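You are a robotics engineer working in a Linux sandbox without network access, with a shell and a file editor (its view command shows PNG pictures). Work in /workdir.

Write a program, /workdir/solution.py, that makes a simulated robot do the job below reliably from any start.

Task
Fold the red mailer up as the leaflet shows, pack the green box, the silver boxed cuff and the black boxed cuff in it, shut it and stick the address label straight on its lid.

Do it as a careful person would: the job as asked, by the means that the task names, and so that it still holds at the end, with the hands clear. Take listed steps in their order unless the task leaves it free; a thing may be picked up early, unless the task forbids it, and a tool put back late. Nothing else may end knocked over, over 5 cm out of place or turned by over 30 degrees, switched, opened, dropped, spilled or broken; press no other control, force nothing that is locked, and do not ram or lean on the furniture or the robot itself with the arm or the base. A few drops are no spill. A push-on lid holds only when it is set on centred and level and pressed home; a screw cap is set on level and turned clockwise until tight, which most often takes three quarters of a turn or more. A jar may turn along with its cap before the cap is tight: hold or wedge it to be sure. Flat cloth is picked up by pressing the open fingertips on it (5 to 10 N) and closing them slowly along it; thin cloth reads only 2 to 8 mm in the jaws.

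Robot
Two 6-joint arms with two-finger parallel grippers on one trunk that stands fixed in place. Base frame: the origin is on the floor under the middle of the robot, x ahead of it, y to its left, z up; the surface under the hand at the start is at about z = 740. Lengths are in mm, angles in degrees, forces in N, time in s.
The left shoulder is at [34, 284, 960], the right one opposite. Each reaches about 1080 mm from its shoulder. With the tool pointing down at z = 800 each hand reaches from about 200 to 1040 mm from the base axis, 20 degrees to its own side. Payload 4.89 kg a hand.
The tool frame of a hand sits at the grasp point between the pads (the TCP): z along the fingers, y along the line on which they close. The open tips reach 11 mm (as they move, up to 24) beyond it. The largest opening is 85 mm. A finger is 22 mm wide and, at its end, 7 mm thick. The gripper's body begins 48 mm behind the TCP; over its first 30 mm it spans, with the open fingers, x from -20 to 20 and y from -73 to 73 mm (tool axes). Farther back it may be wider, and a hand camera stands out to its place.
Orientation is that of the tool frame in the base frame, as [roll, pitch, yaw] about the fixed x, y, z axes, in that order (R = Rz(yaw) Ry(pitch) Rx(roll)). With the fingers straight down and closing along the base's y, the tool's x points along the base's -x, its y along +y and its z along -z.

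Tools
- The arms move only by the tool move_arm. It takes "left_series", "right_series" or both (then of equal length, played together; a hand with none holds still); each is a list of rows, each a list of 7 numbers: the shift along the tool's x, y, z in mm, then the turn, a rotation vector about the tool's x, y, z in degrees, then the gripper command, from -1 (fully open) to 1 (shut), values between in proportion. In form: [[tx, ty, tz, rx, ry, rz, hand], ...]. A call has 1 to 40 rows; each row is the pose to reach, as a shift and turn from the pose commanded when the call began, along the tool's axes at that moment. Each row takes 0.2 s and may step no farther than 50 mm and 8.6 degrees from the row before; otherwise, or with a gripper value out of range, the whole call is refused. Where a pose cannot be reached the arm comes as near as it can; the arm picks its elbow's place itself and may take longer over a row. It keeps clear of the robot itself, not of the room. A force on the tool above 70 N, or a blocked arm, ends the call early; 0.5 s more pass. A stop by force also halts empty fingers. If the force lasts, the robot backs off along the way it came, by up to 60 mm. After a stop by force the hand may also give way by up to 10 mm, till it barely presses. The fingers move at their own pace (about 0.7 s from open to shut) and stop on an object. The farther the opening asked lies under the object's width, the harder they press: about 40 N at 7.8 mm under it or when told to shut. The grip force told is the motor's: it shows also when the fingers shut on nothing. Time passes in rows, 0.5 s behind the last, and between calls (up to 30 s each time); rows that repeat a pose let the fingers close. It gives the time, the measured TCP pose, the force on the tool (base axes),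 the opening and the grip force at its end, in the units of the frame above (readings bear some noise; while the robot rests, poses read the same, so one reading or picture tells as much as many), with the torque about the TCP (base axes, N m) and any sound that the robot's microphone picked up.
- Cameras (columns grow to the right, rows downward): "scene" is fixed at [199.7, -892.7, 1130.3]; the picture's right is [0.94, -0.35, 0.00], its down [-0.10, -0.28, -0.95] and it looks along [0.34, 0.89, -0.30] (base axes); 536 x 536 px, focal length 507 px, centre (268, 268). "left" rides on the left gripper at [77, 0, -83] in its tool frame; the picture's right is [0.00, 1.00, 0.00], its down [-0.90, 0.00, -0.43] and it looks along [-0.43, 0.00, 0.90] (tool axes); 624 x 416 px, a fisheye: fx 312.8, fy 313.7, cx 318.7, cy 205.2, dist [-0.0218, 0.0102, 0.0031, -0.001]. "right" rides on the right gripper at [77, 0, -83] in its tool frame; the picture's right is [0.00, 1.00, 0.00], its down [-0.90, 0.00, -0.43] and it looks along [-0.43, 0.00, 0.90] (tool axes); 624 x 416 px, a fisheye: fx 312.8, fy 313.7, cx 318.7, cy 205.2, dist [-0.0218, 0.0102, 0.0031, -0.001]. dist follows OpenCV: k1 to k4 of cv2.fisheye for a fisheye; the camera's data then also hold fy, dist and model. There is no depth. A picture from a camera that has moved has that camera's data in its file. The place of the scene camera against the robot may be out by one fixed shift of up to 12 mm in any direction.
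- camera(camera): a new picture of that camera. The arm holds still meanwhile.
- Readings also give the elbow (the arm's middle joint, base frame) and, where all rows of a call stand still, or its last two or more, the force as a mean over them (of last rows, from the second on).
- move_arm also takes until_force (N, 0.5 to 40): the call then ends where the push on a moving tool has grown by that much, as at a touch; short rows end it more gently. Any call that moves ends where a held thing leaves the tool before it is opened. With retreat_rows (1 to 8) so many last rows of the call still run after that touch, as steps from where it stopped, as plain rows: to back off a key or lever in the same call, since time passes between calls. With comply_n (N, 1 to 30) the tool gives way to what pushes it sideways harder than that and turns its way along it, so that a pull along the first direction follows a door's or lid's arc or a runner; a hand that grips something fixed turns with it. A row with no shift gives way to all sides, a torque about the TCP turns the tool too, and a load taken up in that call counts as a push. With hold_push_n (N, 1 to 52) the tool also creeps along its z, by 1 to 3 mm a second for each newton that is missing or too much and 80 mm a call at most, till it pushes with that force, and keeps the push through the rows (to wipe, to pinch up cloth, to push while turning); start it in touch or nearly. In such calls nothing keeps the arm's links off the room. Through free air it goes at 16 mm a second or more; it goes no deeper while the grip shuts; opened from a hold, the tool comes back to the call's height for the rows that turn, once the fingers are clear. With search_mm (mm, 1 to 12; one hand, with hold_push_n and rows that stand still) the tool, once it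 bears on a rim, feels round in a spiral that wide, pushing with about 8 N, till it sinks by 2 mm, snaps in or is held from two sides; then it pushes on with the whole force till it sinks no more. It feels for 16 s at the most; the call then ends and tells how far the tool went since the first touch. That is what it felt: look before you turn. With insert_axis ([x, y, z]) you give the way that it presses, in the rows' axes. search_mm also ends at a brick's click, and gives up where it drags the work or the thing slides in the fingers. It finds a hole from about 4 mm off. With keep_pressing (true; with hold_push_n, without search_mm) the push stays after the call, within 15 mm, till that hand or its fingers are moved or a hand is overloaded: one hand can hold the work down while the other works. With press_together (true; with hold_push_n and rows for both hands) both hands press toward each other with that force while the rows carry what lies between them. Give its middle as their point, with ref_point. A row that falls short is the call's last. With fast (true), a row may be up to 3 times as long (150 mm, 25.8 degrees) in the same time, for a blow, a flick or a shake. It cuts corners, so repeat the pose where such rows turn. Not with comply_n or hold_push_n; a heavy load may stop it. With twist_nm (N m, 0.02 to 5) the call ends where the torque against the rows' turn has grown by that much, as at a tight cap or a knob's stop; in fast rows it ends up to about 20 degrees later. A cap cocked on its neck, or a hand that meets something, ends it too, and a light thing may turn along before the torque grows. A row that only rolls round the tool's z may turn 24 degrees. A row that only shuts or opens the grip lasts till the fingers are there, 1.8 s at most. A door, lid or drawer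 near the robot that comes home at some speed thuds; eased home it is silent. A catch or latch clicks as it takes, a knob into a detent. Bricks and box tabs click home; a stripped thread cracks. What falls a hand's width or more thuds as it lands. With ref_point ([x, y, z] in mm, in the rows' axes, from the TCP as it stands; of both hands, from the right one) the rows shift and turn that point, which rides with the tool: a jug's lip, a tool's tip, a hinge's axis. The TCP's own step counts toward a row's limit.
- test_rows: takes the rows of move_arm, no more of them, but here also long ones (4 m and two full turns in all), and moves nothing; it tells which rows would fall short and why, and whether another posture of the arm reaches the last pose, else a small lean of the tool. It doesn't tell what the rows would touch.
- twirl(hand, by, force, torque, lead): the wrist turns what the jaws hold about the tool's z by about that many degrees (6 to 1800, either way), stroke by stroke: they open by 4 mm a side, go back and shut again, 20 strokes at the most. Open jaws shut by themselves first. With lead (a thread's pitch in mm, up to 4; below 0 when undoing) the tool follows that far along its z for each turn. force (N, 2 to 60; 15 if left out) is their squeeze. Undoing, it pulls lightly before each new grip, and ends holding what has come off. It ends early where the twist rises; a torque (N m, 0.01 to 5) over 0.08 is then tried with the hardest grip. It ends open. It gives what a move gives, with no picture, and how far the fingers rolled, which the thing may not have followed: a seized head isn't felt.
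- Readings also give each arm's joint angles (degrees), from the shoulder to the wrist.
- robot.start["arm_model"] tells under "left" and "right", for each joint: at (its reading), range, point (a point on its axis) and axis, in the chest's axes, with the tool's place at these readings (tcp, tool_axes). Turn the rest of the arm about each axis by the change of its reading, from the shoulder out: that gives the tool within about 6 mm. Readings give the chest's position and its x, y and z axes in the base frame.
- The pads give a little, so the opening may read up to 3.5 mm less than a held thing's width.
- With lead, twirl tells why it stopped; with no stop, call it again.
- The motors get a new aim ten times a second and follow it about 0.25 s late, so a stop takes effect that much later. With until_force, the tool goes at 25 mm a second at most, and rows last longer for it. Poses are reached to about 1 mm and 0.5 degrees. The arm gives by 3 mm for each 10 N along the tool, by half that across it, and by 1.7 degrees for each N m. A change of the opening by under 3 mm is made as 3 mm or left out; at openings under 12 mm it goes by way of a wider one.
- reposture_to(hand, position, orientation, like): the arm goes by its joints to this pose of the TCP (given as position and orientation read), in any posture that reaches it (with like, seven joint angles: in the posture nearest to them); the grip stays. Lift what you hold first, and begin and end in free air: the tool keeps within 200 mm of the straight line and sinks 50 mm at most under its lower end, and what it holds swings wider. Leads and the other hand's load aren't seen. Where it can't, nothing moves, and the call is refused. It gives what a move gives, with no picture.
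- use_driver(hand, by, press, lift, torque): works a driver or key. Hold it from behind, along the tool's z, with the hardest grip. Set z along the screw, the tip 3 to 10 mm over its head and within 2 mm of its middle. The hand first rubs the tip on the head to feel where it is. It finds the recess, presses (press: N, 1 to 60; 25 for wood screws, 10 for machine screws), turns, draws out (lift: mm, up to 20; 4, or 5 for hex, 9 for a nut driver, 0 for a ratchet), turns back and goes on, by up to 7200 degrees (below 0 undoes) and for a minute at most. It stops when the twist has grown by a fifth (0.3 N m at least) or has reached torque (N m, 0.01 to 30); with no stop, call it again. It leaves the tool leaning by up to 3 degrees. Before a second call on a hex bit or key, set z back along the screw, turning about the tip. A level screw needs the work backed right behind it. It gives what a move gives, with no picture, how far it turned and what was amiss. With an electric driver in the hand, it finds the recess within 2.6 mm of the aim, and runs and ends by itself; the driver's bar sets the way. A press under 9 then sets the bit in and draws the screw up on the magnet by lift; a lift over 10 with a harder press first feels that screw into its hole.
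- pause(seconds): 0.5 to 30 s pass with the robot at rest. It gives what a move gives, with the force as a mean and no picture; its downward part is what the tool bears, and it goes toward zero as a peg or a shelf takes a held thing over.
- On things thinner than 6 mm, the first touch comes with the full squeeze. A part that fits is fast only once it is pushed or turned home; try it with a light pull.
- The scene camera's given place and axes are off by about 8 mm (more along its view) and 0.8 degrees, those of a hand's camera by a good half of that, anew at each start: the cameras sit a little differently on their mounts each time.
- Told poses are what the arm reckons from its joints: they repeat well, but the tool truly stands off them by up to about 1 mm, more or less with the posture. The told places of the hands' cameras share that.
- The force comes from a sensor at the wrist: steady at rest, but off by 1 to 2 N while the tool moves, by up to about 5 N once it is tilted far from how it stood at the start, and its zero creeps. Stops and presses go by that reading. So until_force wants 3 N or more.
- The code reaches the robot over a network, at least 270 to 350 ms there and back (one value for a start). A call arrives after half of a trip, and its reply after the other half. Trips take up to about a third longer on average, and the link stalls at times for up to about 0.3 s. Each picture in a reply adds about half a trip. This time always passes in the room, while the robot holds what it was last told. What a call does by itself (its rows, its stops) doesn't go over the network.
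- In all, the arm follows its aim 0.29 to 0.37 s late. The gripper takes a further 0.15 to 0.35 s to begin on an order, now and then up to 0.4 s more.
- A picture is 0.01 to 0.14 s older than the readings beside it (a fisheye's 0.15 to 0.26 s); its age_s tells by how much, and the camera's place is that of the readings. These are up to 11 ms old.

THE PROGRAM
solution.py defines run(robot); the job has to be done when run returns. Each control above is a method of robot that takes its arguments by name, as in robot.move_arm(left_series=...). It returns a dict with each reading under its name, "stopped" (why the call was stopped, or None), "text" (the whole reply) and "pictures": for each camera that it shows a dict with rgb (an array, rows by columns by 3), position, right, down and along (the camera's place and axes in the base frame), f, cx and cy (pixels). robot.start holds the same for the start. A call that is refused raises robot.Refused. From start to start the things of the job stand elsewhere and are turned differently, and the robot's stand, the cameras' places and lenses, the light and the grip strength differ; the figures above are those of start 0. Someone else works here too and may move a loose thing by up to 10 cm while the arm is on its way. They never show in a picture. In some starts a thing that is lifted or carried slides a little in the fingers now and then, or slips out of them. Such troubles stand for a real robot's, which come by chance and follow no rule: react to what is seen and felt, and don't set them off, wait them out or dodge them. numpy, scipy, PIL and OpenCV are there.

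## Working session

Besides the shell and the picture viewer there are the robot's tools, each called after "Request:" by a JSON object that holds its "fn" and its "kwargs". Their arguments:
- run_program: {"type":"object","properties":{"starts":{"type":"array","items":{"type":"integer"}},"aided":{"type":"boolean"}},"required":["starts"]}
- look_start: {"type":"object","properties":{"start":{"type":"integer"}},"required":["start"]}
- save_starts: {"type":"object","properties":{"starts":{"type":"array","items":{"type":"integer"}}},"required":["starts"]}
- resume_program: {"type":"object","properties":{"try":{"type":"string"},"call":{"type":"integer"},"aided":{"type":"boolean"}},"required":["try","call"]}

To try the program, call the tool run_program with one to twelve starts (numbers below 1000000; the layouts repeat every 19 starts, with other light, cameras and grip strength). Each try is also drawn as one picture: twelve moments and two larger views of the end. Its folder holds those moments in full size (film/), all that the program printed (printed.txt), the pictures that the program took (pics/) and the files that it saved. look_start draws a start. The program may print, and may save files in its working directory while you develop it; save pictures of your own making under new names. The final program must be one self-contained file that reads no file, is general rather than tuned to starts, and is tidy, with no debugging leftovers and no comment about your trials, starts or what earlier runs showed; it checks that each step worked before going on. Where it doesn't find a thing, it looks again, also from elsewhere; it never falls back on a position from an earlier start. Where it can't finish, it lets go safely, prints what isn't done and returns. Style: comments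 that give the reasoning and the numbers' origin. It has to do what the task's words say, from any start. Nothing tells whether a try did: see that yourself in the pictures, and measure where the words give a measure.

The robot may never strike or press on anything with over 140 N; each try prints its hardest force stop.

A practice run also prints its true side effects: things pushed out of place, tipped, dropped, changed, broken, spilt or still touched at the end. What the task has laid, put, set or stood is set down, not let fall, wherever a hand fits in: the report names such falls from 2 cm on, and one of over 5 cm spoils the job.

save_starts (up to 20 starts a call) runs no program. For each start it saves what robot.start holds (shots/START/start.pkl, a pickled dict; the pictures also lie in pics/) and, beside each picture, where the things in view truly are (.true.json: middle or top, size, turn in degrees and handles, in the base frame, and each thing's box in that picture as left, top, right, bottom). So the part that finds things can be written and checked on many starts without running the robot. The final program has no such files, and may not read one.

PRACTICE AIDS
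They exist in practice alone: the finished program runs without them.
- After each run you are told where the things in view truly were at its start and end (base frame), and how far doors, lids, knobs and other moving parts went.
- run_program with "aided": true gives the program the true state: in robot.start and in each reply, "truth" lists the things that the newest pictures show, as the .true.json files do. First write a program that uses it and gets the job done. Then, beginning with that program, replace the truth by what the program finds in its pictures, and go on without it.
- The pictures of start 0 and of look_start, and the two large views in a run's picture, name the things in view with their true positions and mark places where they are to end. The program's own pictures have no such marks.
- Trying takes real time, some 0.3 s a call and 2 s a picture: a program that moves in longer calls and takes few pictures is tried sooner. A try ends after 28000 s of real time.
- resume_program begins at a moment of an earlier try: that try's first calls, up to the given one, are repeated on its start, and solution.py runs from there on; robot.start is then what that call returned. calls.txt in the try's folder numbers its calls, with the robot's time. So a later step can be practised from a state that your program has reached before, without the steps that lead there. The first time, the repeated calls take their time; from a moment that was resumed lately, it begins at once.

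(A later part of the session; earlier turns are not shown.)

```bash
                state = fit(model, (*centre, yaw + turn), vec(20, 20, 20), [view], (16, 12, 8, 5, 3, 2))
                confirmed, sight = support(model, state, [view], 3)
                found.append((confirmed.sum() / (sight.sum() + 10), *state))
    return sorted(found, reverse=True)


def greenness(view, place):
    """Green against red on the green box's greener faces: about 0.3, and 0 on pale look-alikes."""
    xs, ys = (np.linspace(-0.45 * side, 0.45 * side, 9) for side in GREEN[:2])
    rgb = [view.sample(view.project(grid(place, xs, ys, height))) for height in (2, GREEN[2])]
    return np.percentile(contrast(np.array(rgb), 1, 0), 85)


def shine(view, place, height):
    """Brightness of a thing's middle over that of the table; it tells silver from black."""
    middle = np.linspace(-14, 14, 15)
    rgb = view.sample(view.project(grid(place, middle, middle, height - 12)))
    return rgb.mean() / view.rgb[wood(view.rgb) > 0].mean()


def feeder_share(view, place):
    """How much of the feeder's grey top shows where it should: beyond the label, and at its sides."""
    patches = [grid(place, np.linspace(57, 85, 5), np.linspace(-50, 50, 11), FEEDER[2]),
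               grid(place, np.linspace(-18, 50, 11), (-55, 55), FEEDER[2])]
    rgb = np.vstack([view.sample(view.project(points)).reshape(-1, 3) for points in patches])
    return np.mean((rgb.max(1) < 175) & (rgb.max(1) > 5) & (contrast(rgb, 0, 2) < 0.08))


E
cat > p5.py <<'E'
# ----------------------------------------------------------------------------------------- folding

# Where the mailer is folded: both arms reach all round it, clear of the leaflet and the feeder.
FOLDING_PLACE = vec(500, -170)
# Where it is shut: the left arm can lay the label there while the right one stands over the lid.
LABELLING_PLACE = vec(520, -70)

HALF_DEPTH = 66.5                   # middle of the floor to the front and back creases
WALL = 79                           # floor crease to lid crease
LID = 129.5                         # lid crease to tuck crease


class Folder(Eyes):
    """A crease springs back to about 0.6 of the farthest fold, less 8 degrees. So each panel that
    has to stay upright is folded to about 165 degrees before it is let go."""

    def hover(self):
        """Bring both hands to where their cameras see the mailer from either side."""
        for hand in HAND.values():
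            self.rise(hand, 200)
        self.play({hand: [self.tip((-20, side * 175, 200), DOWN)] for side, hand in HAND.items()})

    def inspect(self, *creases):
        self.hover()
        try:
            self.look(*creases)
        except Trouble:
            self.play({hand: [self.tip((-60, side * 230, 310), DOWN, 85)] for side, hand in HAND.items()})
            self.look(*dict.fromkeys(('front', 'back', 'lid') + creases))
            self.hover()

    def make_sure(self, limits, step, *arguments):
        """Repeat a step, which skips what is done already, until its creases stand within limits."""
        for _ in range(3):
            try:
                step(*arguments)
                finished = True
            except (Trouble, self.robot.Refused) as trouble:
                print(f'{step.__name__}: {trouble}')
                finished = False
                self.withdraw()
            self.inspect(*limits)
            wrong = {crease: round(self.angles[crease]) for crease, (low, high) in limits.items()
                     if not low <= self.angles[crease] <= high}
            if finished and not wrong:
                return
            if wrong:
                print(f'{step.__name__}: creases out of place: {wrong}')
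        raise Trouble(f'{step.__name__} does not succeed')

    def hold(self, hand, x, y, R, force, height=120):
        """Pin the mailer to the table with shut fingers, which go on pressing until they are moved."""
        self.move(hand, self.tip((x, y, height), R))
        if height > WALL:
            self.check_unmoved()
        corner = 11 * abs(R[2, 0]) + 7 * abs(R[2, 1])
        self.move(hand, self.tip((x, y, 14 + corner), R))
        if not self.move(hand, self.tip((x, y, -6), R), until_force=5):
            raise Trouble('no table is felt under the mailer')
        self.press(hand, force, keep_pressing=True)
        self.check_unmoved()

    def hold_floor(self, side):
        """Pin the floor with the far hand, to work on this side."""
        R = lean(0, -8 * side, 90 * side)
        self.recentre(FOLDING_PLACE)
        self.play({HAND[side]: [self.tip((-20, side * 230, 150), DOWN)],
                   HAND[-side]: [self.tip((-5, -side * 75, 130), R)]})
        self.hold(HAND[-side], 0, -side * 55, R, 30)

    def slide(self, hand, x, y):
        """Move the hand so that the mailer, if it follows, comes to lie here, square to the robot."""
        position, R, _ = self.aim[hand]
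        back = self.axes.T
        self.move(hand, (vec(x, y, TABLE) + back @ (position - self.origin), back @ R, None), step=20, turn=3)
        self.place = vec(x, y, 0)

    def recentre(self, goal):
        """Drag the mailer by its raised front wall if it is not where the arms need it."""
        def at(height, gap=40):
            return self.tip((-HALF_DEPTH, -35, height), lean(yaw=90), gap)

        for _ in range(3):
            if np.linalg.norm(self.place[:2] - goal) < 10 and abs(self.place[2]) < 2.5:
                return
            self.move('right', at(180), at(95))
            self.check_unmoved()
            if not self.move('right', at(54), until_force=4):
                self.move('right', at(54, 16), step=3)
                self.pinch('right')
                self.slide('right', *goal)
                self.move('right', at(54), STAY)
            self.inspect()
        raise Trouble('the mailer does not come to its place')

    def lift_edge(self, hand, crease, edge, inward, radius, arc=45):
        """Get a finger under a flat panel: push its pad against the cut edge and swing up in an arc.

        Returns the function that puts that fingertip at (distance in from the edge, height, tilt).
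        """
        upright = frame(-Z, inward)
        if upright[0, 0] > 0:
            upright = frame(-Z, -inward)
        outer = -np.sign(inward @ upright[:, 1]) / 2

        def at(distance, height, tilt=3.5, gap=78):
            R = rot(np.cross(Z, inward), -tilt) @ upright
            return self.tip(edge + inward * distance + Z * height, R, gap, (0, outer * gap))

        def push(since):
            return (since - self.force(hand)) @ self.axes @ inward

        self.move(hand, at(-10, 120))
        # The pad's friction lifts the edge once it bears on it with 4 N or more.
        for preload in (4, 5.5, 7) if self.angles[crease] < 9 else ():
            self.move(hand, at(-10, 8))
            free = self.force(hand)
            self.move(hand, at(-10, -6), until_force=3)
            level = self.tip_point(hand, (0, outer * 78))[2] + 0.3
            self.move(hand, at(-7, level + 0.8), at(-4, level))
            distance, clear = -4, self.force(hand)
            while push(clear) < preload and distance < 12:
                distance += 1
                self.move(hand, at(distance, level))
            self.move(hand, *[at(distance + radius - (radius - 1.5 * share) * c, level + (radius - 1.5 * share) * s)
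                              for share in (1 / 3, 2 / 3, 1) for c, s in [cos_sin(arc * share)]])
            if push(free) > 2:
                break
            self.move(hand, at(-10, 60))
        self.move(hand, at(-8, 0.6 * radius, 12), at(-10, 20, 30), at(-4, 7, 40))
        return at

    def raise_back(self):
        """Fold the back wall by its lid: pinch the right wing and carry the lid over the floor."""
        if self.angles['back'] > 20:
            return
        along = 68

        def wing(wall, lid, fold, gap=0, slant=35, out=0):
            """Jaws on the wing, with the wall and the lid at these slopes and the wing folded so far."""
            (cw, sw), (cl, sl), (cf, sf) = cos_sin(wall), cos_sin(lid), cos_sin(fold)
            up_lid, normal = vec(cl, 0, sl), vec(-sl, 0, cl)
            outward = normal * sf - Y * cf
            z = -(np.array([outward, up_lid]).T @ cos_sin(slant))
            point = vec(HALF_DEPTH + WALL * cw, -102, 1.5 + WALL * sw) + along * up_lid + 39 * outward - out * z
            return self.origin + self.axes @ point, self.axes @ frame(z, Y * sf + normal * cf), gap

        self.play({'left': [self.tip((200, 120, 200), DOWN)], 'right': [self.tip((200, -150, 200), DOWN, 78)]})
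        self.hold('left', 226, 20, lean(0, 10), 20)
        at = self.lift_edge('right', 'right wing', vec(226, -168, 0), Y, 66)
        self.angles['right wing'] = 15
        self.rise('left', 60)
        self.hold('left', -44, 20, lean(-20, 10, -30), 30, 60)
        self.move('right', at(14, 7, 40), at(24, 10, 30),
                  wing(0, 0, 75, 78, 15, -4), wing(0, 0, 78, 50), wing(0, 0, 80, 16))
        self.pinch('right')
        self.angles['right wing'] = 79
        # With the wing in hand, slide the blank square and away from the leaflet.
        self.rise('left', 60)
        self.move('left', self.tip((-20, 120, 200), DOWN))
        self.look()
        self.slide('right', max(self.place[0] - 15, min(self.place[0], 380)), FOLDING_PLACE[1] - 5)
        self.look()
        self.hold('left', -44, 20, lean(-20, 10, -30), 30)
        # The wing unfolds on the way, which keeps the wrist within its range.
        self.move('right', *[wing(*k) for k in (
            (15, 15, 76), (30, 30, 68), (45, 44, 56), (60, 58, 42), (75, 68, 27), (90, 78, 12),
            (103, 83, 5), (115, 88, 0), (135, 96, -8), (150, 100, -15), (163, 100, -15))])
        self.press('right', 33, self.axes @ vec(-0.2, 0, -1), 10)
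        along += (self.pose('right')[0] - wing(163, 100, -15)[0])[2]
        self.move('right', *[wing(*k) for k in (
            (160, 100, -15), (145, 98, -12), (130, 92, -8), (110, 80, 0), (90, 63, 0))])
        self.move('left', self.tip((-50, 25, 60), lean(-20, 10, -30)), self.tip((-30, 120, 200), DOWN))
        self.move('right', wing(90, 63, 0, 50), STAY, wing(90, 63, 0, 50, out=70))
        self.angles.update({'back': 82, 'lid': -29, 'right wing': 1, 'left back ear': -36, 'right back ear': -36})

    def push_back(self):
        """Push the mailer out by its back wall, so that the front wall can be reached from outside."""
        def at(x, height):
            return self.tip((x, 0, height), lean(-20), 80, (-11, 0))

        self.move('left', at(40, 120))
        self.check_unmoved()
        self.move('left', at(50, 14), at(HALF_DEPTH, 14))
        self.slide('left', max(FOLDING_PLACE[0], self.place[0] + 5), self.place[1])
        self.move('left', at(45, 16), at(20, 120))

    def raise_front(self):
        """Raise the front wall by its left ear, then push it over from outside."""
        def ear(wall, fold, gap=0, slant=40, out=0):
            (cw, sw), (cf, sf) = cos_sin(wall), cos_sin(fold)
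            up_wall, normal = vec(-cw, 0, sw), vec(sw, 0, cw)
            outward = Y * cf + normal * sf
            z = -(np.array([outward, up_wall]).T @ cos_sin(slant))
            point = vec(-HALF_DEPTH, 110, 1.5) + 52 * up_wall + 39 * outward - out * z
            return self.origin + self.axes @ point, self.axes @ frame(z, Y * sf - normal * cf), gap

        def push(wall, radius=62):
            c, s = cos_sin(wall)
            R = lean(-np.interp(wall, (120, 170), (42, 25)), np.interp(wall, (90, 150), (0, 15)), -90)
            return self.tip((-HALF_DEPTH - radius * c - 1.5 * s, 60, 1.5 + radius * s - 1.5 * c), R, 0, (0, 7))

        if self.angles['front'] > 85:
            return
        if self.angles['front'] < 28:
            self.play({'left': [self.tip((-100, 140, 150), DOWN, 78)],
                       'right': [self.tip((-20, -230, 190), DOWN), self.tip((-105, -30, 130), lean(0, -10))]})
            self.hold('right', -105, -20, lean(0, -10), 20)
            at = self.lift_edge('left', 'left front ear', vec(-100, 170, 0), -Y, 60)
            self.angles['left front ear'] = 15
            self.rise('right', 60)
            self.hold('right', 36, -45, lean(-8, -6), 35, 60)
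            self.move('left', at(14, 7, 40), at(24, 10, 30), ear(0, 75, 78, 15, -2), ear(0, 78, 50), ear(0, 80, 16))
            self.pinch('left')
            self.move('left', *[ear(*k) for k in (
                (15, 78), (30, 72), (45, 62), (60, 50), (75, 35), (88, 20), (98, 6), (98, 6),
                (88, -8), (80, -22), (80, -22), (68, -5))])
            self.move('left', ear(68, -5, 50), STAY, ear(68, -5, 50, out=70))
        else:
            self.hold('right', 36, -45, lean(-8, -6), 35)
        self.move('left', self.tip((-150, 200, 130), lean(-20, 20)), self.tip((-180, 120, 100), lean(-35, 10, -70)),
                  push(25, 120), push(25, 70), *map(push, (38, 50, 65, 80, 95, 110, 125)))
        # The last part presses the ears flat on the table; a loaded fingertip has to slide slowly.
        self.move('left', *map(push, range(128, 161, 2)))
        self.press('left', 35, self.axes @ vec(0.1, 0, -1), 8)
        self.move('left', *[push(wall, 64) for wall in (155, 140, 125, 110, 95, 80)], push(70, 110))
        self.angles.update({'front': 92, 'left front ear': -41, 'right front ear': -41})

    def fold_ear(self, side, end):
        """Sweep an ear inward with the shut fingers. end is +1 at the back and -1 at the front."""
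        hand = HAND[side]

        def at(fold, height=24, radius=47):
            c, s = cos_sin(fold)
            along, normal = vec(-end * s, side * c, 0), vec(end * c, side * s, 0)
            # The hand leans away from the walls, and at the back also from the lid's wing.
            if end > 0:
                R = lean(np.interp(fold, (-20, 40, 130, 170), (12, 0, -10, -11)),
                         side * np.interp(fold, (0, 45, 90, 130, 170), (53, 46, 36, 24, 10)))
            else:
                R = rot(Z, -side * np.clip(fold, -45, 0)) @ lean(
                    np.interp(fold, (0, 50, 130, 170), (-14, 0, 10, 11)),
                    side * np.interp(fold, (-20, 50, 90, 130, 170), (0, 34, 36, 24, 10)))
            point = vec(end * HALF_DEPTH, side * 110, height) + radius * along + clearance(R, normal) * normal
            return self.tip(point, R)

        if end > 0:
            behind = (70, 260, 130), (132, 215, 60), (132, 146, 24), (110, 150, 24), (90, 155, 24)
            self.move(hand, *[self.tip((x, side * y, z), lean(8, side * 53)) for x, y, z in behind], step=30)
        else:
            self.move(hand, at(-20, 110, 100), at(-64, 100, 52), at(-62, 24, 52))
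        self.move(hand, *map(at, range(0 if end > 0 else -50, 171, 10)), step=30)
        self.move(hand, at(150), at(130), at(105), at(80), at(70, 24, 55), at(70, 110, 90))

    def fold_ears(self, side):
        ears = {end: f'{HAND[side]} {name} ear' for end, name in ((1, 'back'), (-1, 'front'))}
        self.hold_floor(side)
        for end, ear in ears.items():
            if self.angles[ear] < 75:
                self.fold_ear(side, end)
                self.angles[ear] = 87

    def straighten_walls(self):
        """Folding the ears has pushed both walls outward; bring them upright again."""
        def front(x, height):
            return self.tip((x, -75, height), lean(-12, -10), 0, (-11, 0))

        def top(wall, lid, behind=11, up=-18):
            """Fingertips behind the tuck flap's edge, which is 201 mm up the lid."""
            (cw, sw), (cl, sl) = cos_sin(wall), cos_sin(wall + lid)
            return self.tip((HALF_DEPTH + WALL * cw + 201.5 * cl + behind, -65, 1.5 + WALL * sw + 201.5 * sl + up), DOWN)

        self.hold_floor(-1)
        self.move('right', front(-100, 120), front(-100, 45), front(-72, 45), front(-63, 45), STAY,
                  front(-72, 45), front(-100, 45), front(-100, 120))
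        now = self.angles['back'], self.angles['lid']
        self.move('right', self.tip((-60, -200, 200), DOWN), self.tip((40, -200, 300), DOWN),
                  top(*now, 30, 80), top(*now, 30))
        self.move('right', *[top(*k) for k in np.linspace(now, (92, -18), 6)], top(92, -4), STAY, step=20)
        self.move('right', top(92, -18, 14), top(92, -18, 14, 50), self.tip((40, -200, 330), DOWN))
        self.angles.update(front=91, back=87, lid=-17)

    def fold_side(self, side):
        """Stand a side wall up, roll its inner part over the ears and latch it in the floor."""
        hand = HAND[side]

        def upper(slope, radius):
            """The back of the inner finger against the wall, this far out from the floor's crease."""
            c, s = cos_sin(slope)
            return self.tip((0, side * (113 + radius * c), radius * s), lean(0, side * 45), 66, (0, -side * 36.5))

        def astride(y, height, tilt, gap):
            """The outer finger's pad against the wall, while the inner one rolls the rest over."""
            return self.tip((0, side * y, height), lean(0, side * tilt), gap, (0, side * gap / 2))

        self.hold_floor(side)
        if self.angles[f'{hand} outer'] < 20:
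            at = self.lift_edge(hand, f'{hand} inner', vec(0, side * 277, 0), -side * Y, 80, 40)

            def under(slope, radius, tilt=35, gap=78):
                c, s = cos_sin(slope)
                return at(164 - radius * c, radius * s, tilt, gap)

            # After a first fold past upright the wall rests at 45 degrees, with room under it.
            self.move(hand, at(14, 7, 40), at(26, 18, 40), under(20, 135, 40), under(35, 130, 40), under(50, 125),
                      under(65, 122), under(80, 120), under(95, 118), under(106, 113, gap=45))
            self.move(hand, under(95, 118, gap=45), under(85, 122), under(65, 130), under(50, 150), under(45, 190, 40))
        if self.angles[f'{hand} outer'] < 80:
            self.move(hand, upper(40, 165), upper(45, 125), upper(60, 118), upper(75, 116))
            self.move(hand, upper(90, 115), upper(105, 113))
            self.move(hand, astride(117, 60, 42, 64))
            self.move(hand, *[astride(116, height, tilt, gap) for height, tilt, gap in (
                (62, 25, 58), (58, 12, 52), (52, 4, 46), (46, 0, 38), (46, 0, 38), (40, 0, 24), (40, 0, 24), (30, 0, 24))])
        else:
            self.move(hand, self.tip((0, side * 104, 130), DOWN, 60), self.tip((0, side * 104, 30), DOWN, 60), step=10)
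        self.angles.update({f'{hand} outer': 90, f'{hand} rim': 94, f'{hand} inner': 86,
                            f'{hand} front ear': 90, f'{hand} back ear': 90})
        self.latch(side)

    def latch(self, side):
        """Bear on the rim with the gripper's palm, sweep the tabs over their slots and press them in.

        The hand rocks about the palm, so the inner finger swings the inner wall out. The tabs rub
        on the floor meanwhile, which is why the palm bears lightly at first.
        """
        hand = HAND[side]
        self.move(hand, self.tip((0, side * 112, 24), DOWN, 34))
        self.move(hand, self.tip((0, side * 112, 5), DOWN, 34), until_force=6)
        for tilt in (12, 16, 20):
            position, R, _ = self.aim[hand]
            rocked = self.axes @ lean(0, -side * tilt)
            self.move(hand, (position + 48 * (rocked - R)[:, 2], rocked, None), STAY,
                      turn=1.5, hold_push_n=8, insert_axis=(R.T @ -Z).tolist())
            clicked = 'click' in self.reply['text']
            self.press(hand, 45, rows=8)
            clicked |= 'click' in self.reply['text']
            if clicked:
                break
        self.move(hand, (self.pose(hand)[0] + 3 * Z, self.axes @ DOWN, None))
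        self.rise(hand, 130)
        if not clicked:
            raise Trouble('the tabs do not click')

    def fold_tray(self):
        self.inspect()
        self.make_sure({'back': (70, 100), 'lid': (-45, 5), 'right wing': (-6, 40)}, self.raise_back)
        self.make_sure({}, self.push_back)
        self.make_sure({'front': (85, 100)}, self.raise_front)
        for side, hand in HAND.items():
            self.make_sure({'front': (65, 100), 'back': (55, 100), 'lid': (-45, 5), f'{hand} back ear': (75, 105),
                            f'{hand} front ear': (75, 105)}, self.fold_ears, side)
        self.make_sure({'front': (86, 97), 'back': (82, 97), 'lid': (-35, 5)}, self.straighten_walls)
        for side in (-1, 1):
            self.make_sure({f'{HAND[side]} outer': (84, 96)}, self.fold_side, side)


E
cat > p6.py <<'E'
# ----------------------------------------------------------------------------------------- packing

class Packer(Folder):
    """Things are carried 15 mm over the table where they can be, so that a slip does no harm."""

    def in_tray(self, place):
        return (np.abs((vec(*place[:2], TABLE) - self.origin) @ self.axes)[:2] < (HALF_DEPTH, 113)).all()

    def plan_grip(self, thing):
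        """Orientation, width between the jaws and fingertip height of a grip that the arm can reach.

        Close to the robot's body the hand has to lean away from it, about its closing direction.
        """
        length, width, top = thing.size
        floor = 3 if self.in_tray(thing.place) else 0
        for tilt in (0, 15, 25):
            for across, turn in [(width, 0)] + [(length, 90)] * (tilt > 0 and length < 70):
                yaw = (thing.place[2] + turn + 90) % 180 - 90
                for height in floor + 0.2 * tilt + vec(*thing.heights):
                    for R in (lean(yaw=yaw), lean(yaw=yaw - np.copysign(180, yaw))):
                        R = rot(R[:, 1], tilt * np.sign(R[1, 1])) @ R
                        position, now, gap = self.aim[thing.hand]
                        if self.reaches(thing.hand, (position, blend(now, R, 0.5), gap), *[
                                (vec(*thing.place[:2], TABLE + z) - R[:, 2] * tip_reach(across), R, gap)
                                for z in (top + 50, height - 2)]):
                            return R, across, height
        raise Trouble(f'the {thing.name} is out of reach')

    def grasp(self, thing):
        """Look, come close, look again in case the thing was moved meanwhile, and grip it."""
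        hand, top = thing.hand, thing.size[2]
        margin = 24
        for _ in range(6):
            self.rise(hand, top + 125)
            # The camera is on the robot's side of the hand, so it also sees from farther out.
            for out in (0, 50, 100):
                above = vec(thing.place[0] + out, thing.place[1], TABLE + top + 125), None, min(85, thing.size[1] + 24)
                if self.reaches(hand, (above[0], self.aim[hand][1], above[2])):
                    self.move(hand, (vec(*above[0][:2], self.aim[hand][0][2]), None, above[2]), above)
                    break
            self.find(thing)
            R, across, height = self.plan_grip(thing)
            planned, opening = thing.place, min(85, across + margin)

            def at(z):
                return vec(*thing.place[:2], TABLE + z) - R[:, 2] * tip_reach(across), R, opening

            self.move(hand, at(self.aim[hand][0][2] - TABLE - tip_reach(across)), at(top + 15), step=25)
            self.find(thing)
            if np.linalg.norm(thing.place[:2] - planned[:2]) > 8 or self.aim[hand][0][2] > TABLE + 200:
                continue
            self.move(hand, at(top + 15))
            if self.move(hand, at(height), until_force=4):
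                # A finger has met a neighbour: go again with the jaws less wide.
                margin = 10
                continue
            # 6 mm under the width makes about 30 N.
            self.move(hand, jaws(across - 6), STAY)
            if abs(self.gap(hand) - across) < 3.5:
                return across
            self.move(hand, jaws(opening), STAY)
        raise Trouble(f'the {thing.name} cannot be gripped')

    def bring(self, thing, route):
        """Carry a thing through the legs of (x, y, lift, yaw) that route yields, and set it down.

        route is told whether the hand is upright. Returns False if the thing slipped out on the way.
        """
        hand, across = thing.hand, self.grasp(thing)
        position, R, _ = self.aim[hand]
        offset = position - vec(*thing.place[:2], TABLE + 3 * self.in_tray(thing.place))
        # The thing looks the same after half a turn; count its yaw as near the hand's as can be.
        hand_yaw = lean_of(R)[2]
        yaw = hand_yaw + (thing.place[2] - hand_yaw + 90) % 180 - 90
        if across == thing.size[1]:
            yaw = hand_yaw

        def carry(leg, **options):
            turns = [rot(Z, (yaw if goal[3] is None else goal[3]) - yaw) for goal in leg]
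            touched = self.move(hand, *[(vec(*goal[:2], TABLE + goal[2]) + turn @ offset, turn @ R, None)
                                        for goal, turn in zip(leg, turns)], **options)
            if self.gap(hand) < across - 4:
                raise Slip(f'the {thing.name} slipped out')
            return touched

        self.carrying = hand, thing.name
        try:
            carry([(*thing.place[:2], 15, None)], step=5)
            for leg in route(R[2, 2] < -0.99):
                carry(leg, step=25)
            x, y, _, turn = leg[-1]
            if not carry([(x, y, -10, turn)], until_force=4):
                raise Trouble(f'nothing bears the {thing.name}')
            self.move(hand, jaws(across + 12), STAY)
            arrived = True
        except Slip as slip:
            print(slip)
            arrived = False
        self.carrying = None
        thing.place = vec(*self.pose(hand)[0][:2], 0)
        self.rise(hand, 175)
        return arrived

    def free_spots(self):
        """Two bare spots of table beyond the blank's right flap, for the cuffs to wait on."""
        self.move('right', (vec(580, -560, TABLE + 300), DOWN, 85))
        view, around = self.view('right'), np.linspace(-55, 55, 12)
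        spots = []
        for spot in ((540, -630), (690, -630), (390, -630), (540, -760), (690, -760)):
            rgb = view.sample(view.project(grid((*spot, 0), around, around, 0)))
            if np.sum(wood(rgb) > 0) > max(40, 0.85 * np.sum(black(rgb) < 0)):
                spots.append(spot)
        if len(spots) < 2:
            raise Trouble('there is no room to put the cuffs aside')
        return sorted(spots[:2])

    def clear_table(self):
        """The cuffs stand where the right arm has to fold, so they are put aside first."""
        self.play({hand: [(vec(520, side * 300, TABLE + 280), DOWN, 85)] for side, hand in HAND.items()})
        for cuff in self.cuffs:
            self.find(cuff)
        # Near goes to near, and the outer cuff first, so that neither crosses the other's way.
        plan = zip(sorted(self.cuffs, key=lambda cuff: cuff.place[0]), self.free_spots())
        for cuff, spot in sorted(plan, key=lambda pair: pair[0].place[1]):
            if not any(self.bring(cuff, lambda upright: [[(*spot, 15, 0)]]) for _ in range(4)):
                raise Trouble('a cuff keeps slipping')
            self.find(cuff)
        self.cuffs.sort(key=lambda cuff: -cuff.shine)
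        self.cuffs[0].name, self.cuffs[1].name = 'silver boxed cuff', 'black boxed cuff'

    def put_in(self, thing, x, y):
        """Set a thing at this spot of the tray's floor, its length along x, and see that it is there."""
        side = 1 if thing.hand == 'left' else -1

        def spot(x, y, lift):
            return *(self.origin + self.axes @ vec(x, y, 0))[:2], lift, self.place[2]

        def route(upright):
            here = (vec(*thing.place[:2], TABLE) - self.origin) @ self.axes
            if not upright:
                # A leaning hand does not fit the tray: set the thing down where it can be taken upright.
                yield [spot(-60, side * 300, 15)]
                return
            start = (*thing.place[:2], 98, None)
            if side * here[1] > 220:
                # Straight inward first, past the other cuff, and then up beside the tray.
                yield [spot(here[0], side * min(side * here[1], 350), 15), spot(-10, side * 250, 15)]
                start = spot(-10, side * 250, 98)
                self.look()
            yield [start, spot(x, y, 98)]

        for _ in range(5):
            if self.bring(thing, route):
                self.find(thing)
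                self.look()
                off = (vec(*thing.place[:2], TABLE) - self.origin) @ self.axes - (x, y, 0)
                askew = (thing.place[2] - self.place[2] + 90) % 180 - 90
                if (np.abs((off[0], off[1], askew)) < (9, 6, 8)).all():
                    self.rise(thing.hand, 200)
                    self.move(thing.hand, self.tip((-20, side * 230, 200), DOWN, 85))
                    return
        raise Trouble(f'the {thing.name} does not get into its place')

    def pack(self):
        """The green box in the middle and a cuff on either side, clear of the wings and the tuck flap."""
        self.recentre(FOLDING_PLACE)
        self.move('left', (vec(420, 330, TABLE + 260), DOWN, 85))
        self.find(self.green)
        self.put_in(self.green, 12, 0)
        for cuff, y in zip(self.cuffs, (54, -54)):
            self.put_in(cuff, 11, y)


E
cat > p7.py <<'E'
# ---------------------------------------------------------------------------------------- shutting

class Shutter(Packer):
    """Here the lid's slope counts from upright, and is 90 degrees when it is shut."""

    def slope(self):
        return self.angles['back'] + self.angles['lid'] - 90

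    @staticmethod
    def on_lid(slope, along, y=0, inside=0):
        c, s = cos_sin(slope)
        return vec(HALF_DEPTH - along * s - inside * c, y, 1.5 + WALL + along * c - inside * s)

    def on_tuck(self, hand, slope, fold, gap=0, out=0):
        """Jaws on the tuck flap, 32 mm from its crease. The left hand leans out to turn with the flap."""
        flap = rot(Y, -slope - fold)
        R = flap @ lean(0, 35 if hand == 'left' else -12, 90)
        point = self.on_lid(slope, LID, 5 if hand == 'left' else 0) + 32 * flap[:, 2] - out * R[:, 2]
        return *self.tip(point, R)[:2], gap

    def take_tuck(self, hand):
        """Pinch the tuck flap from above and bring the lid upright."""
        slope, fold = self.slope(), self.angles['tuck']
        self.rise(hand, 330)
        self.move(hand, self.on_tuck(hand, slope, fold, 85, 80))
        self.check_unmoved()
        self.move(hand, self.on_tuck(hand, slope, fold, 85))
        self.move(hand, jaws(20))
        self.pinch(hand)
        self.move(hand, self.on_tuck(hand, 0, 0), step=10)
        self.angles.update(back=91, lid=-2, tuck=1)

    def fold_wing(self, side):
        """One hand presses the upright lid down by its flap, and the other sweeps the wing inward."""
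        hand, holder = HAND[side], HAND[-side]

        def at(fold, radius=50, up=0):
            c, s = cos_sin(fold)
            along, normal = vec(-s, side * c, 0), vec(c, side * s, 0)
            R = lean(np.interp(fold, (-40, 0, 90, 180), (25, 14, 0, -15)), side * 50)
            return self.tip(self.on_lid(0, 65 + up, side * 102) + radius * along + clearance(R, normal) * normal, R)

        if self.angles[f'{hand} wing'] > 82:
            return
        self.recentre(LABELLING_PLACE)
        self.take_tuck(holder)
        self.press(holder, 20, keep_pressing=True)
        self.check_unmoved()
        self.rise(hand, 240)
        self.move(hand, at(0, 160, 100), at(-45, 110), at(-45, 55))
        self.move(hand, *map(at, np.linspace(-45, 170, 19)[1:]), STAY, step=30)
        self.move(hand, *map(at, (150, 125, 100, 80, 60)), at(35, 100, 40), step=30)
        self.move(holder, (self.pose(holder)[0] + Z, None, None))
        self.move(holder, jaws(60), STAY)
        self.move(holder, self.on_tuck(holder, 0, 0, 60, 90), self.tip((20, -side * 230, 330), DOWN))
        self.angles.update({'lid': -13, f'{hand} wing': 90})

    def fold_tuck(self):
        """Crease the tuck flap so that it rests at about 55 degrees, while the right hand holds the tray."""
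        def at(slope, fold, gap=0, out=0):
            return self.on_tuck('left', slope, fold, gap, out)

        if self.angles['tuck'] > 42:
            return
        R = lean(-5, -30)
        self.move('right', self.tip((-45, -170, 140), R), self.tip((-40, -113, 100), R, 0, (0, -7)))
        self.check_unmoved()
        if not self.move('right', self.tip((-40, -110, 70), R, 0, (0, -7)), until_force=4):
            raise Trouble('the side wall is not felt')
        self.press('right', 20, keep_pressing=True)
        self.take_tuck('left')
        self.move('left', at(-10, 0), at(-18, 10), *[at(-20, fold) for fold in np.linspace(20, 112, 10)])
        self.move('left', at(-18, 90), at(-15, 75), at(-12, 58))
        self.move('left', jaws(50), STAY)
        self.move('left', at(-12, 58, 50, 90), self.tip((-20, 230, 330), DOWN))
        self.move('right', self.tip((-45, -150, 130), R))
        self.angles.update(lid=-11, tuck=55)

    def shut_lid(self):
        """Take lid and flap between the open jaws, steer the flap behind the front wall and push down."""
        def on_flap(slope, fold, along, tilt):
            """The front finger's pad on the outside of the flap."""
            point = self.on_lid(slope, LID) + rot(Y, -slope - fold) @ vec(1.5, 0, along)
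            return self.tip(point, lean(tilt, 0, -90), 85, (0, -42.5))

        def astride(slope, fold):
            """A finger on either side of the tuck's crease, 40 mm down the wedge that it makes."""
            half = 90 - fold / 2
            R, (c, s) = rot(Y, half - slope) @ lean(yaw=-90), cos_sin(half)
            return self.tip(self.on_lid(slope, LID) + 40 * R[:, 2], R, 2 * (40 * s + 1.5) / c)

        def on_top(slope, along, tilt=0, gap=85):
            """The rear finger's tip on the lid."""
            return self.tip(self.on_lid(slope, along, 0, -1.5), lean(tilt, 0, -90), gap, (0, gap / 2))

        slope = self.slope()
        if slope > 85:
            return
        self.move('right', self.tip((-45, -300, 240), DOWN))
        self.rise('left', 330)
        self.move('left', jaws(85), self.tip((20, 0, 340), lean(yaw=-90), 85))
        self.check_unmoved()
        self.move('left', on_flap(slope, 30, 75, 0), on_flap(slope, 55, 52, 0))
        self.move('left', on_flap(slope + 5, 75, 50, 5), on_flap(0, 90, 48, 15), on_flap(5, 105, 48, 22))
        # Folded to 116 degrees, the flap's edge passes inside the front wall.
        self.move('left', astride(10, 110), astride(15, 115))
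        self.move('left', *[astride(angle, 116) for angle in (20, 25, 30, 35, 40, 45, 50, 55, 58, 61, 63)])
        self.move('left', on_top(65, 84, -28, 62), on_top(68, 88, -20, 75), on_top(72, 95, -10),
                  on_top(80, 100), on_top(88, 100), on_top(92, 100), STAY)
        self.move('left', on_top(88, 100), on_top(80, 100), on_top(70, 100))
        self.angles.update(lid=90, tuck=89, front=90)

    def shut(self):
        self.inspect('lid')
        for side, hand in HAND.items():
            self.make_sure({'lid': (-30, 10), f'{hand} wing': (82, 103)}, self.fold_wing, side)
        self.make_sure({'lid': (-30, 10), 'tuck': (42, 75)}, self.fold_tuck)
        self.make_sure({'lid': (86, 96)}, self.shut_lid)


# --------------------------------------------------------------------------------------- labelling

LID_TOP = 82.0                      # height of the shut lid's upper face
LABEL_SPOT = vec(0, -24, 0)         # where the leaflet shows the label's middle, in the mailer frame


class Labeller(Shutter):
    """The left hand holds the label by the front right corner, the jaws closing on its faces."""

    @staticmethod
    def at_label(place, x, height, gap=0, tilt=55):
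        """The lower fingertip at this point of the label's frame, in line with that corner."""
        axes = rot(Z, place[2])
        R = axes @ lean(-tilt, 0, -90)
        return vec(*place[:2], TABLE) + axes @ vec(x, -39, height) - R @ vec(0, -gap / 2, tip_reach(gap)), R, gap

    def peel(self):
        """Slide a finger under the overhang, fold the front third up, pinch it and lift the label off."""
        self.move('left', (vec(540, 300, TABLE + 280), DOWN, 85))
        place = self.find_label()
        self.move('left', (vec(*place[:2], TABLE + 220), lean(yaw=place[2]), 85))
        place = self.find_label()

        def at(*point):
            return self.at_label(place, *point)

        def raised(tilt, radius=11, gap=0, up=0):
            """On the front third, which bends up about a line 17 mm short of the middle."""
            c, s = cos_sin(90 - tilt)
            return at(-LABEL / 6 - radius * c, FEEDER[2] + radius * s + up, gap, tilt)

        self.move('left', at(-60, 220, 24, 0), at(-87, 110, 24))
        self.move('left', at(-72, 68, 24))
        model, views = sheet(FEEDER[2]), [self.view('left')]
        seen = fit(model, place, vec(8, 8, 3), views)
        confirmed, sight = support(model, seen, views, 4)
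        if confirmed.sum() < 0.5 * sight.sum() or np.linalg.norm(seen[:2] - place[:2]) > 10:
            raise Trouble('the label is not where it was')
        self.move('left', at(-40, 68, 24), step=10)
        self.move('left', raised(55, 21, 20), raised(40, 16, 16), raised(30, 11, 16), step=5)
        self.move('left', raised(30), STAY)
        self.move('left', raised(10), step=3, turn=4)
        self.move('left', raised(10, up=35), step=2)
        self.move('left', at(0, 150, 0, 10), step=5)
        self.move('left', at(0, 200, 0, 20), at(-27.7, 200, 0, 60), step=15)
        # The paper reads as 0.3 to 0.4 mm.
        if self.gap('left') < 0.15:
            raise Trouble('the label is not in the fingers')

    def label_on_lid(self):
        """The label's x, y and yaw as the right hand sees it from over the lid."""
        view = self.view('right')
        found = find_patches(sheet(LID_TOP), (LABEL, LABEL), LID_TOP, view)
        found = [f for f in found if f[0] > 0.45 and np.linalg.norm(f[1:3] - self.origin[:2]) < 90]
        if not found:
            raise Trouble('the label is not seen on the lid')
        _, x, y, yaw = found[0]
        return vec(x, y, self.place[2] + (yaw - self.place[2] + 45) % 90 - 45)

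    def dab(self, x, y, **options):
        """Press the label down at this point of it. Its glue takes after a second at 10 N."""
        def at(height):
            return self.tip(LABEL_SPOT + (x, y, height), lean(yaw=90))

        self.move('right', at(max(95, self.tip_point('right')[2])), at(LID_TOP + 8))
        self.move('right', at(LID_TOP - 12), until_force=3, step=2)
        self.press('right', 10, rows=8, **options)

    def stick(self):
        """Lay the label on loosely, steer it straight by sight, and only then press it down."""
        watch = self.tip((33, -64, 215), lean(yaw=90))
        self.move('right', watch)
        self.look()
        goal = vec(*(self.origin + self.axes @ LABEL_SPOT)[:2], self.place[2])
        place = goal

        def at(*point):
            return self.at_label(place, *point)

        def laid(slope, gap=0):
            """The far edge on the lid and the rear two thirds at this slope; 15 mm of the front in the jaws."""
            (c, s), (cj, sj) = cos_sin(slope), cos_sin(35)
            return at(LABEL / 2 - 66.7 * c - 15 * cj, LID_TOP - 0.5 + 66.7 * s + 15 * sj, gap)

        self.move('left', at(-60, 200), at(-40, 170), step=30, turn=5)
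        self.move('left', *map(laid, (50, 40, 30, 20, 8)), step=5)
        for _ in range(5):
            seen = self.label_on_lid()
            if (np.abs(seen - goal) < (1, 1, 0.5)).all():
                break
            turn = goal[2] - seen[2]
            place = vec(*(goal[:2] + rot(Z, turn)[:2, :2] @ (place - seen)[:2]), place[2] + turn)
            self.move('left', laid(8), step=3, turn=3)
        self.dab(33, 0, keep_pressing=True)
        self.move('left', laid(4))
        self.move('left', laid(4, 16), STAY)
        self.move('left', at(-62, LID_TOP + 11.5, 16), at(-100, LID_TOP + 44.5, 16), step=5)
        self.move('right', (self.pose('right')[0] + 20 * Z, None, None))
        self.move('right', self.tip((33, -175, 150), lean(yaw=90)))
        self.move('left', at(-100, LID_TOP + 100, 16, 50), self.tip((-40, 270, 270), DOWN, 16))
        for x, y in ((0, 0), (33, 33), (33, -33), (0, -33), (0, 33), (-33, 33), (-33, 0), (-33, -33)):
            self.move('right', (self.pose('right')[0] + 14 * Z, None, None))
            self.dab(x, y)
        self.rise('right', 215)
        self.move('right', (*watch[:2], 85))
        self.look('lid')
        askew = self.label_on_lid()[2] - self.place[2]
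        if abs(askew) > 4 or self.angles['lid'] < 86:
            raise Trouble(f'the label is {askew:.0f} degrees askew and the lid at {self.angles["lid"]:.0f} degrees')

    def label(self):
        self.move('right', self.tip((-20, -230, 230), DOWN))
        for tries_left in (2, 1, 0):
            try:
                self.peel()
                break
            except Trouble as trouble:
                print(f'peel: {trouble}')
                if not tries_left:
                    raise
                self.withdraw()
        self.stick()


def run(robot):
    job = Labeller(robot)
    steps = [('find the mailer', job.survey), ('put the cuffs aside', job.clear_table),
             ('fold the mailer', job.fold_tray), ('pack it', job.pack), ('shut it', job.shut),
             ('stick the label on', job.label)]
    for number, (_, step) in enumerate(steps):
        try:
            step()
        except (Trouble, robot.Refused) as trouble:
            print(f'Stopped: {trouble}. Not done: {", ".join(name for name, _ in steps[number:])}.')
            job.withdraw()
            return
    print('The mailer is folded, packed, shut and labelled.')
E
cd ../dev; python - <<'E'
from ed import Ed
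e=Ed('../src/p2.py')
e.sub('''def black(rgb):''','''def wood(rgb):
    return np.minimum(0.14 - np.abs(contrast(rgb, 0, 2) - 0.28), 0.2 - contrast(rgb, 0, 1))


def black(rgb):''')
e.sub('''def contrast(rgb, a, b):''','''WOOD_TINT = vec(1.2, 1, 0.73)       # the table's mean colour in neutral light


def contrast(rgb, a, b):''')
e=Ed('../src/p1.py')
e.t+='''def clearance(R, normal):
    """Half a card plus half the shut fingertips (22 by 14 mm), measured along the card's normal."""
    return 1.5 + np.abs(R.T @ normal) @ (11, 7, 0)


'''
e.save()
E
python - <<'E'
import sys; sys.path.insert(0,'.')
exec(open('../src/p1.py').read()); print(np.sign(lean(0,0,-90)[:,1]@X), lean(0,0,-90))
E
```

```text
1.0 [[-6.123234e-17  1.000000e+00  0.000000e+00]
 [ 1.000000e+00  6.123234e-17  0.000000e+00]
 [ 0.000000e+00  0.000000e+00 -1.000000e+00]]
```

```bash
cd /workdir && ls src dev && wc -l src/*.py && cat src/p1.py
```

```text
dev:
avg.py
base0.py
cam.py
cuf.py
data.py
ed.py
edges.py
grn.py
job.py
job_old.py
job_v1.py
kin.py
lib.py
ov.py
rep.py
res.py
sim.py
tile.py
top.py
trk.py
vt.py

src:
p1.py
p2.py
p2b.py
p3.py
p4.py
p5.py
p6.py
p7.py
   92 src/p1.py
  331 src/p2.py
   83 src/p2b.py
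  127 src/p3.py
  165 src/p4.py
  356 src/p5.py
  173 src/p6.py
  257 src/p7.py
 1584 total
"""Fold a red mailer, pack it, shut it and label it.

Units are mm, degrees and N. The "mailer frame" has its origin on the table under the middle of the
mailer's floor, x toward the lid's hinge and y to the left. A side is +1 (left) or -1 (right).
"""
import re

import cv2
import numpy as np
from scipy.spatial.transform import Rotation

TABLE = 740.0                       # height of the table top, from the robot's data sheet
X, Y, Z = np.eye(3)
DOWN = np.diag([-1.0, 1.0, -1.0])   # fingers down, closing along y, camera toward the robot
HAND = {1: 'left', -1: 'right'}
CAMERAS = ('scene', 'left', 'right')

# Outer sizes (length, width, height) of the things to handle.
CUFF = (84, 58, 68)
GREEN = (55, 40, 22)
FEEDER = (118, 120, 75)
LABEL = 100                         # edge of the square label


class Trouble(Exception):
    """A step did not do what it should."""


class Slip(Trouble):
    """A carried thing has left the fingers."""


# ---------------------------------------------------------------------------------------- geometry

def vec(*values):
    return np.array(values, float)


def unit(v):
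    return np.asarray(v, float) / np.linalg.norm(v)


def cos_sin(degrees):
    return np.cos(np.radians(degrees)), np.sin(np.radians(degrees))


def rot(axis, degrees):
    return cv2.Rodrigues(unit(axis) * np.radians(degrees))[0]


def frame(z, y):
    """Tool orientation with the fingers along z, closing as nearly along y as that allows."""
    z = unit(z)
    y = unit(y - z * (y @ z))
    return np.column_stack([np.cross(y, z), y, z])


def lean(toward_x=0.0, toward_y=0.0, yaw=0.0):
    """Orientation of a downward tool that is turned by yaw and whose wrist then leans over."""
    tilt = np.hypot(toward_x, toward_y)
    return (rot((-toward_y, toward_x, 0), tilt) if tilt else np.eye(3)) @ rot(Z, yaw) @ DOWN


def lean_of(R):
    """The three arguments of lean() that give R."""
    up = -R[:, 2]
    toward = up[:2] / max(np.hypot(*up[:2]), 1e-9) * np.degrees(np.arccos(np.clip(up[2], -1, 1)))
    turn = (lean(*toward) @ DOWN).T @ R @ DOWN
    return vec(*toward, np.degrees(np.arctan2(turn[1, 0], turn[0, 0])))


def angle_between(A, B):
    return np.degrees(Rotation.from_matrix(A.T @ B).magnitude())


def blend(A, B, share):
    """Orientation part of the way from A to B. Wide turns go through yaw 0, as the wrist must."""
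    if angle_between(A, B) > 60:
        return lean(*((1 - share) * lean_of(A) + share * lean_of(B)))
    return A @ Rotation.from_rotvec(Rotation.from_matrix(A.T @ B).as_rotvec() * share).as_matrix()


def tip_reach(gap):
    """How far the fingertips stand beyond the TCP: 11 mm open, swinging out on 57.5 mm links."""
    return np.sqrt(57.5 ** 2 - (gap / 2 - 5.7) ** 2) - 33


def clearance(R, normal):
    """Half a card plus half the shut fingertips (22 by 14 mm), measured along the card's normal."""
    return 1.5 + np.abs(R.T @ normal) @ (11, 7, 0)
```

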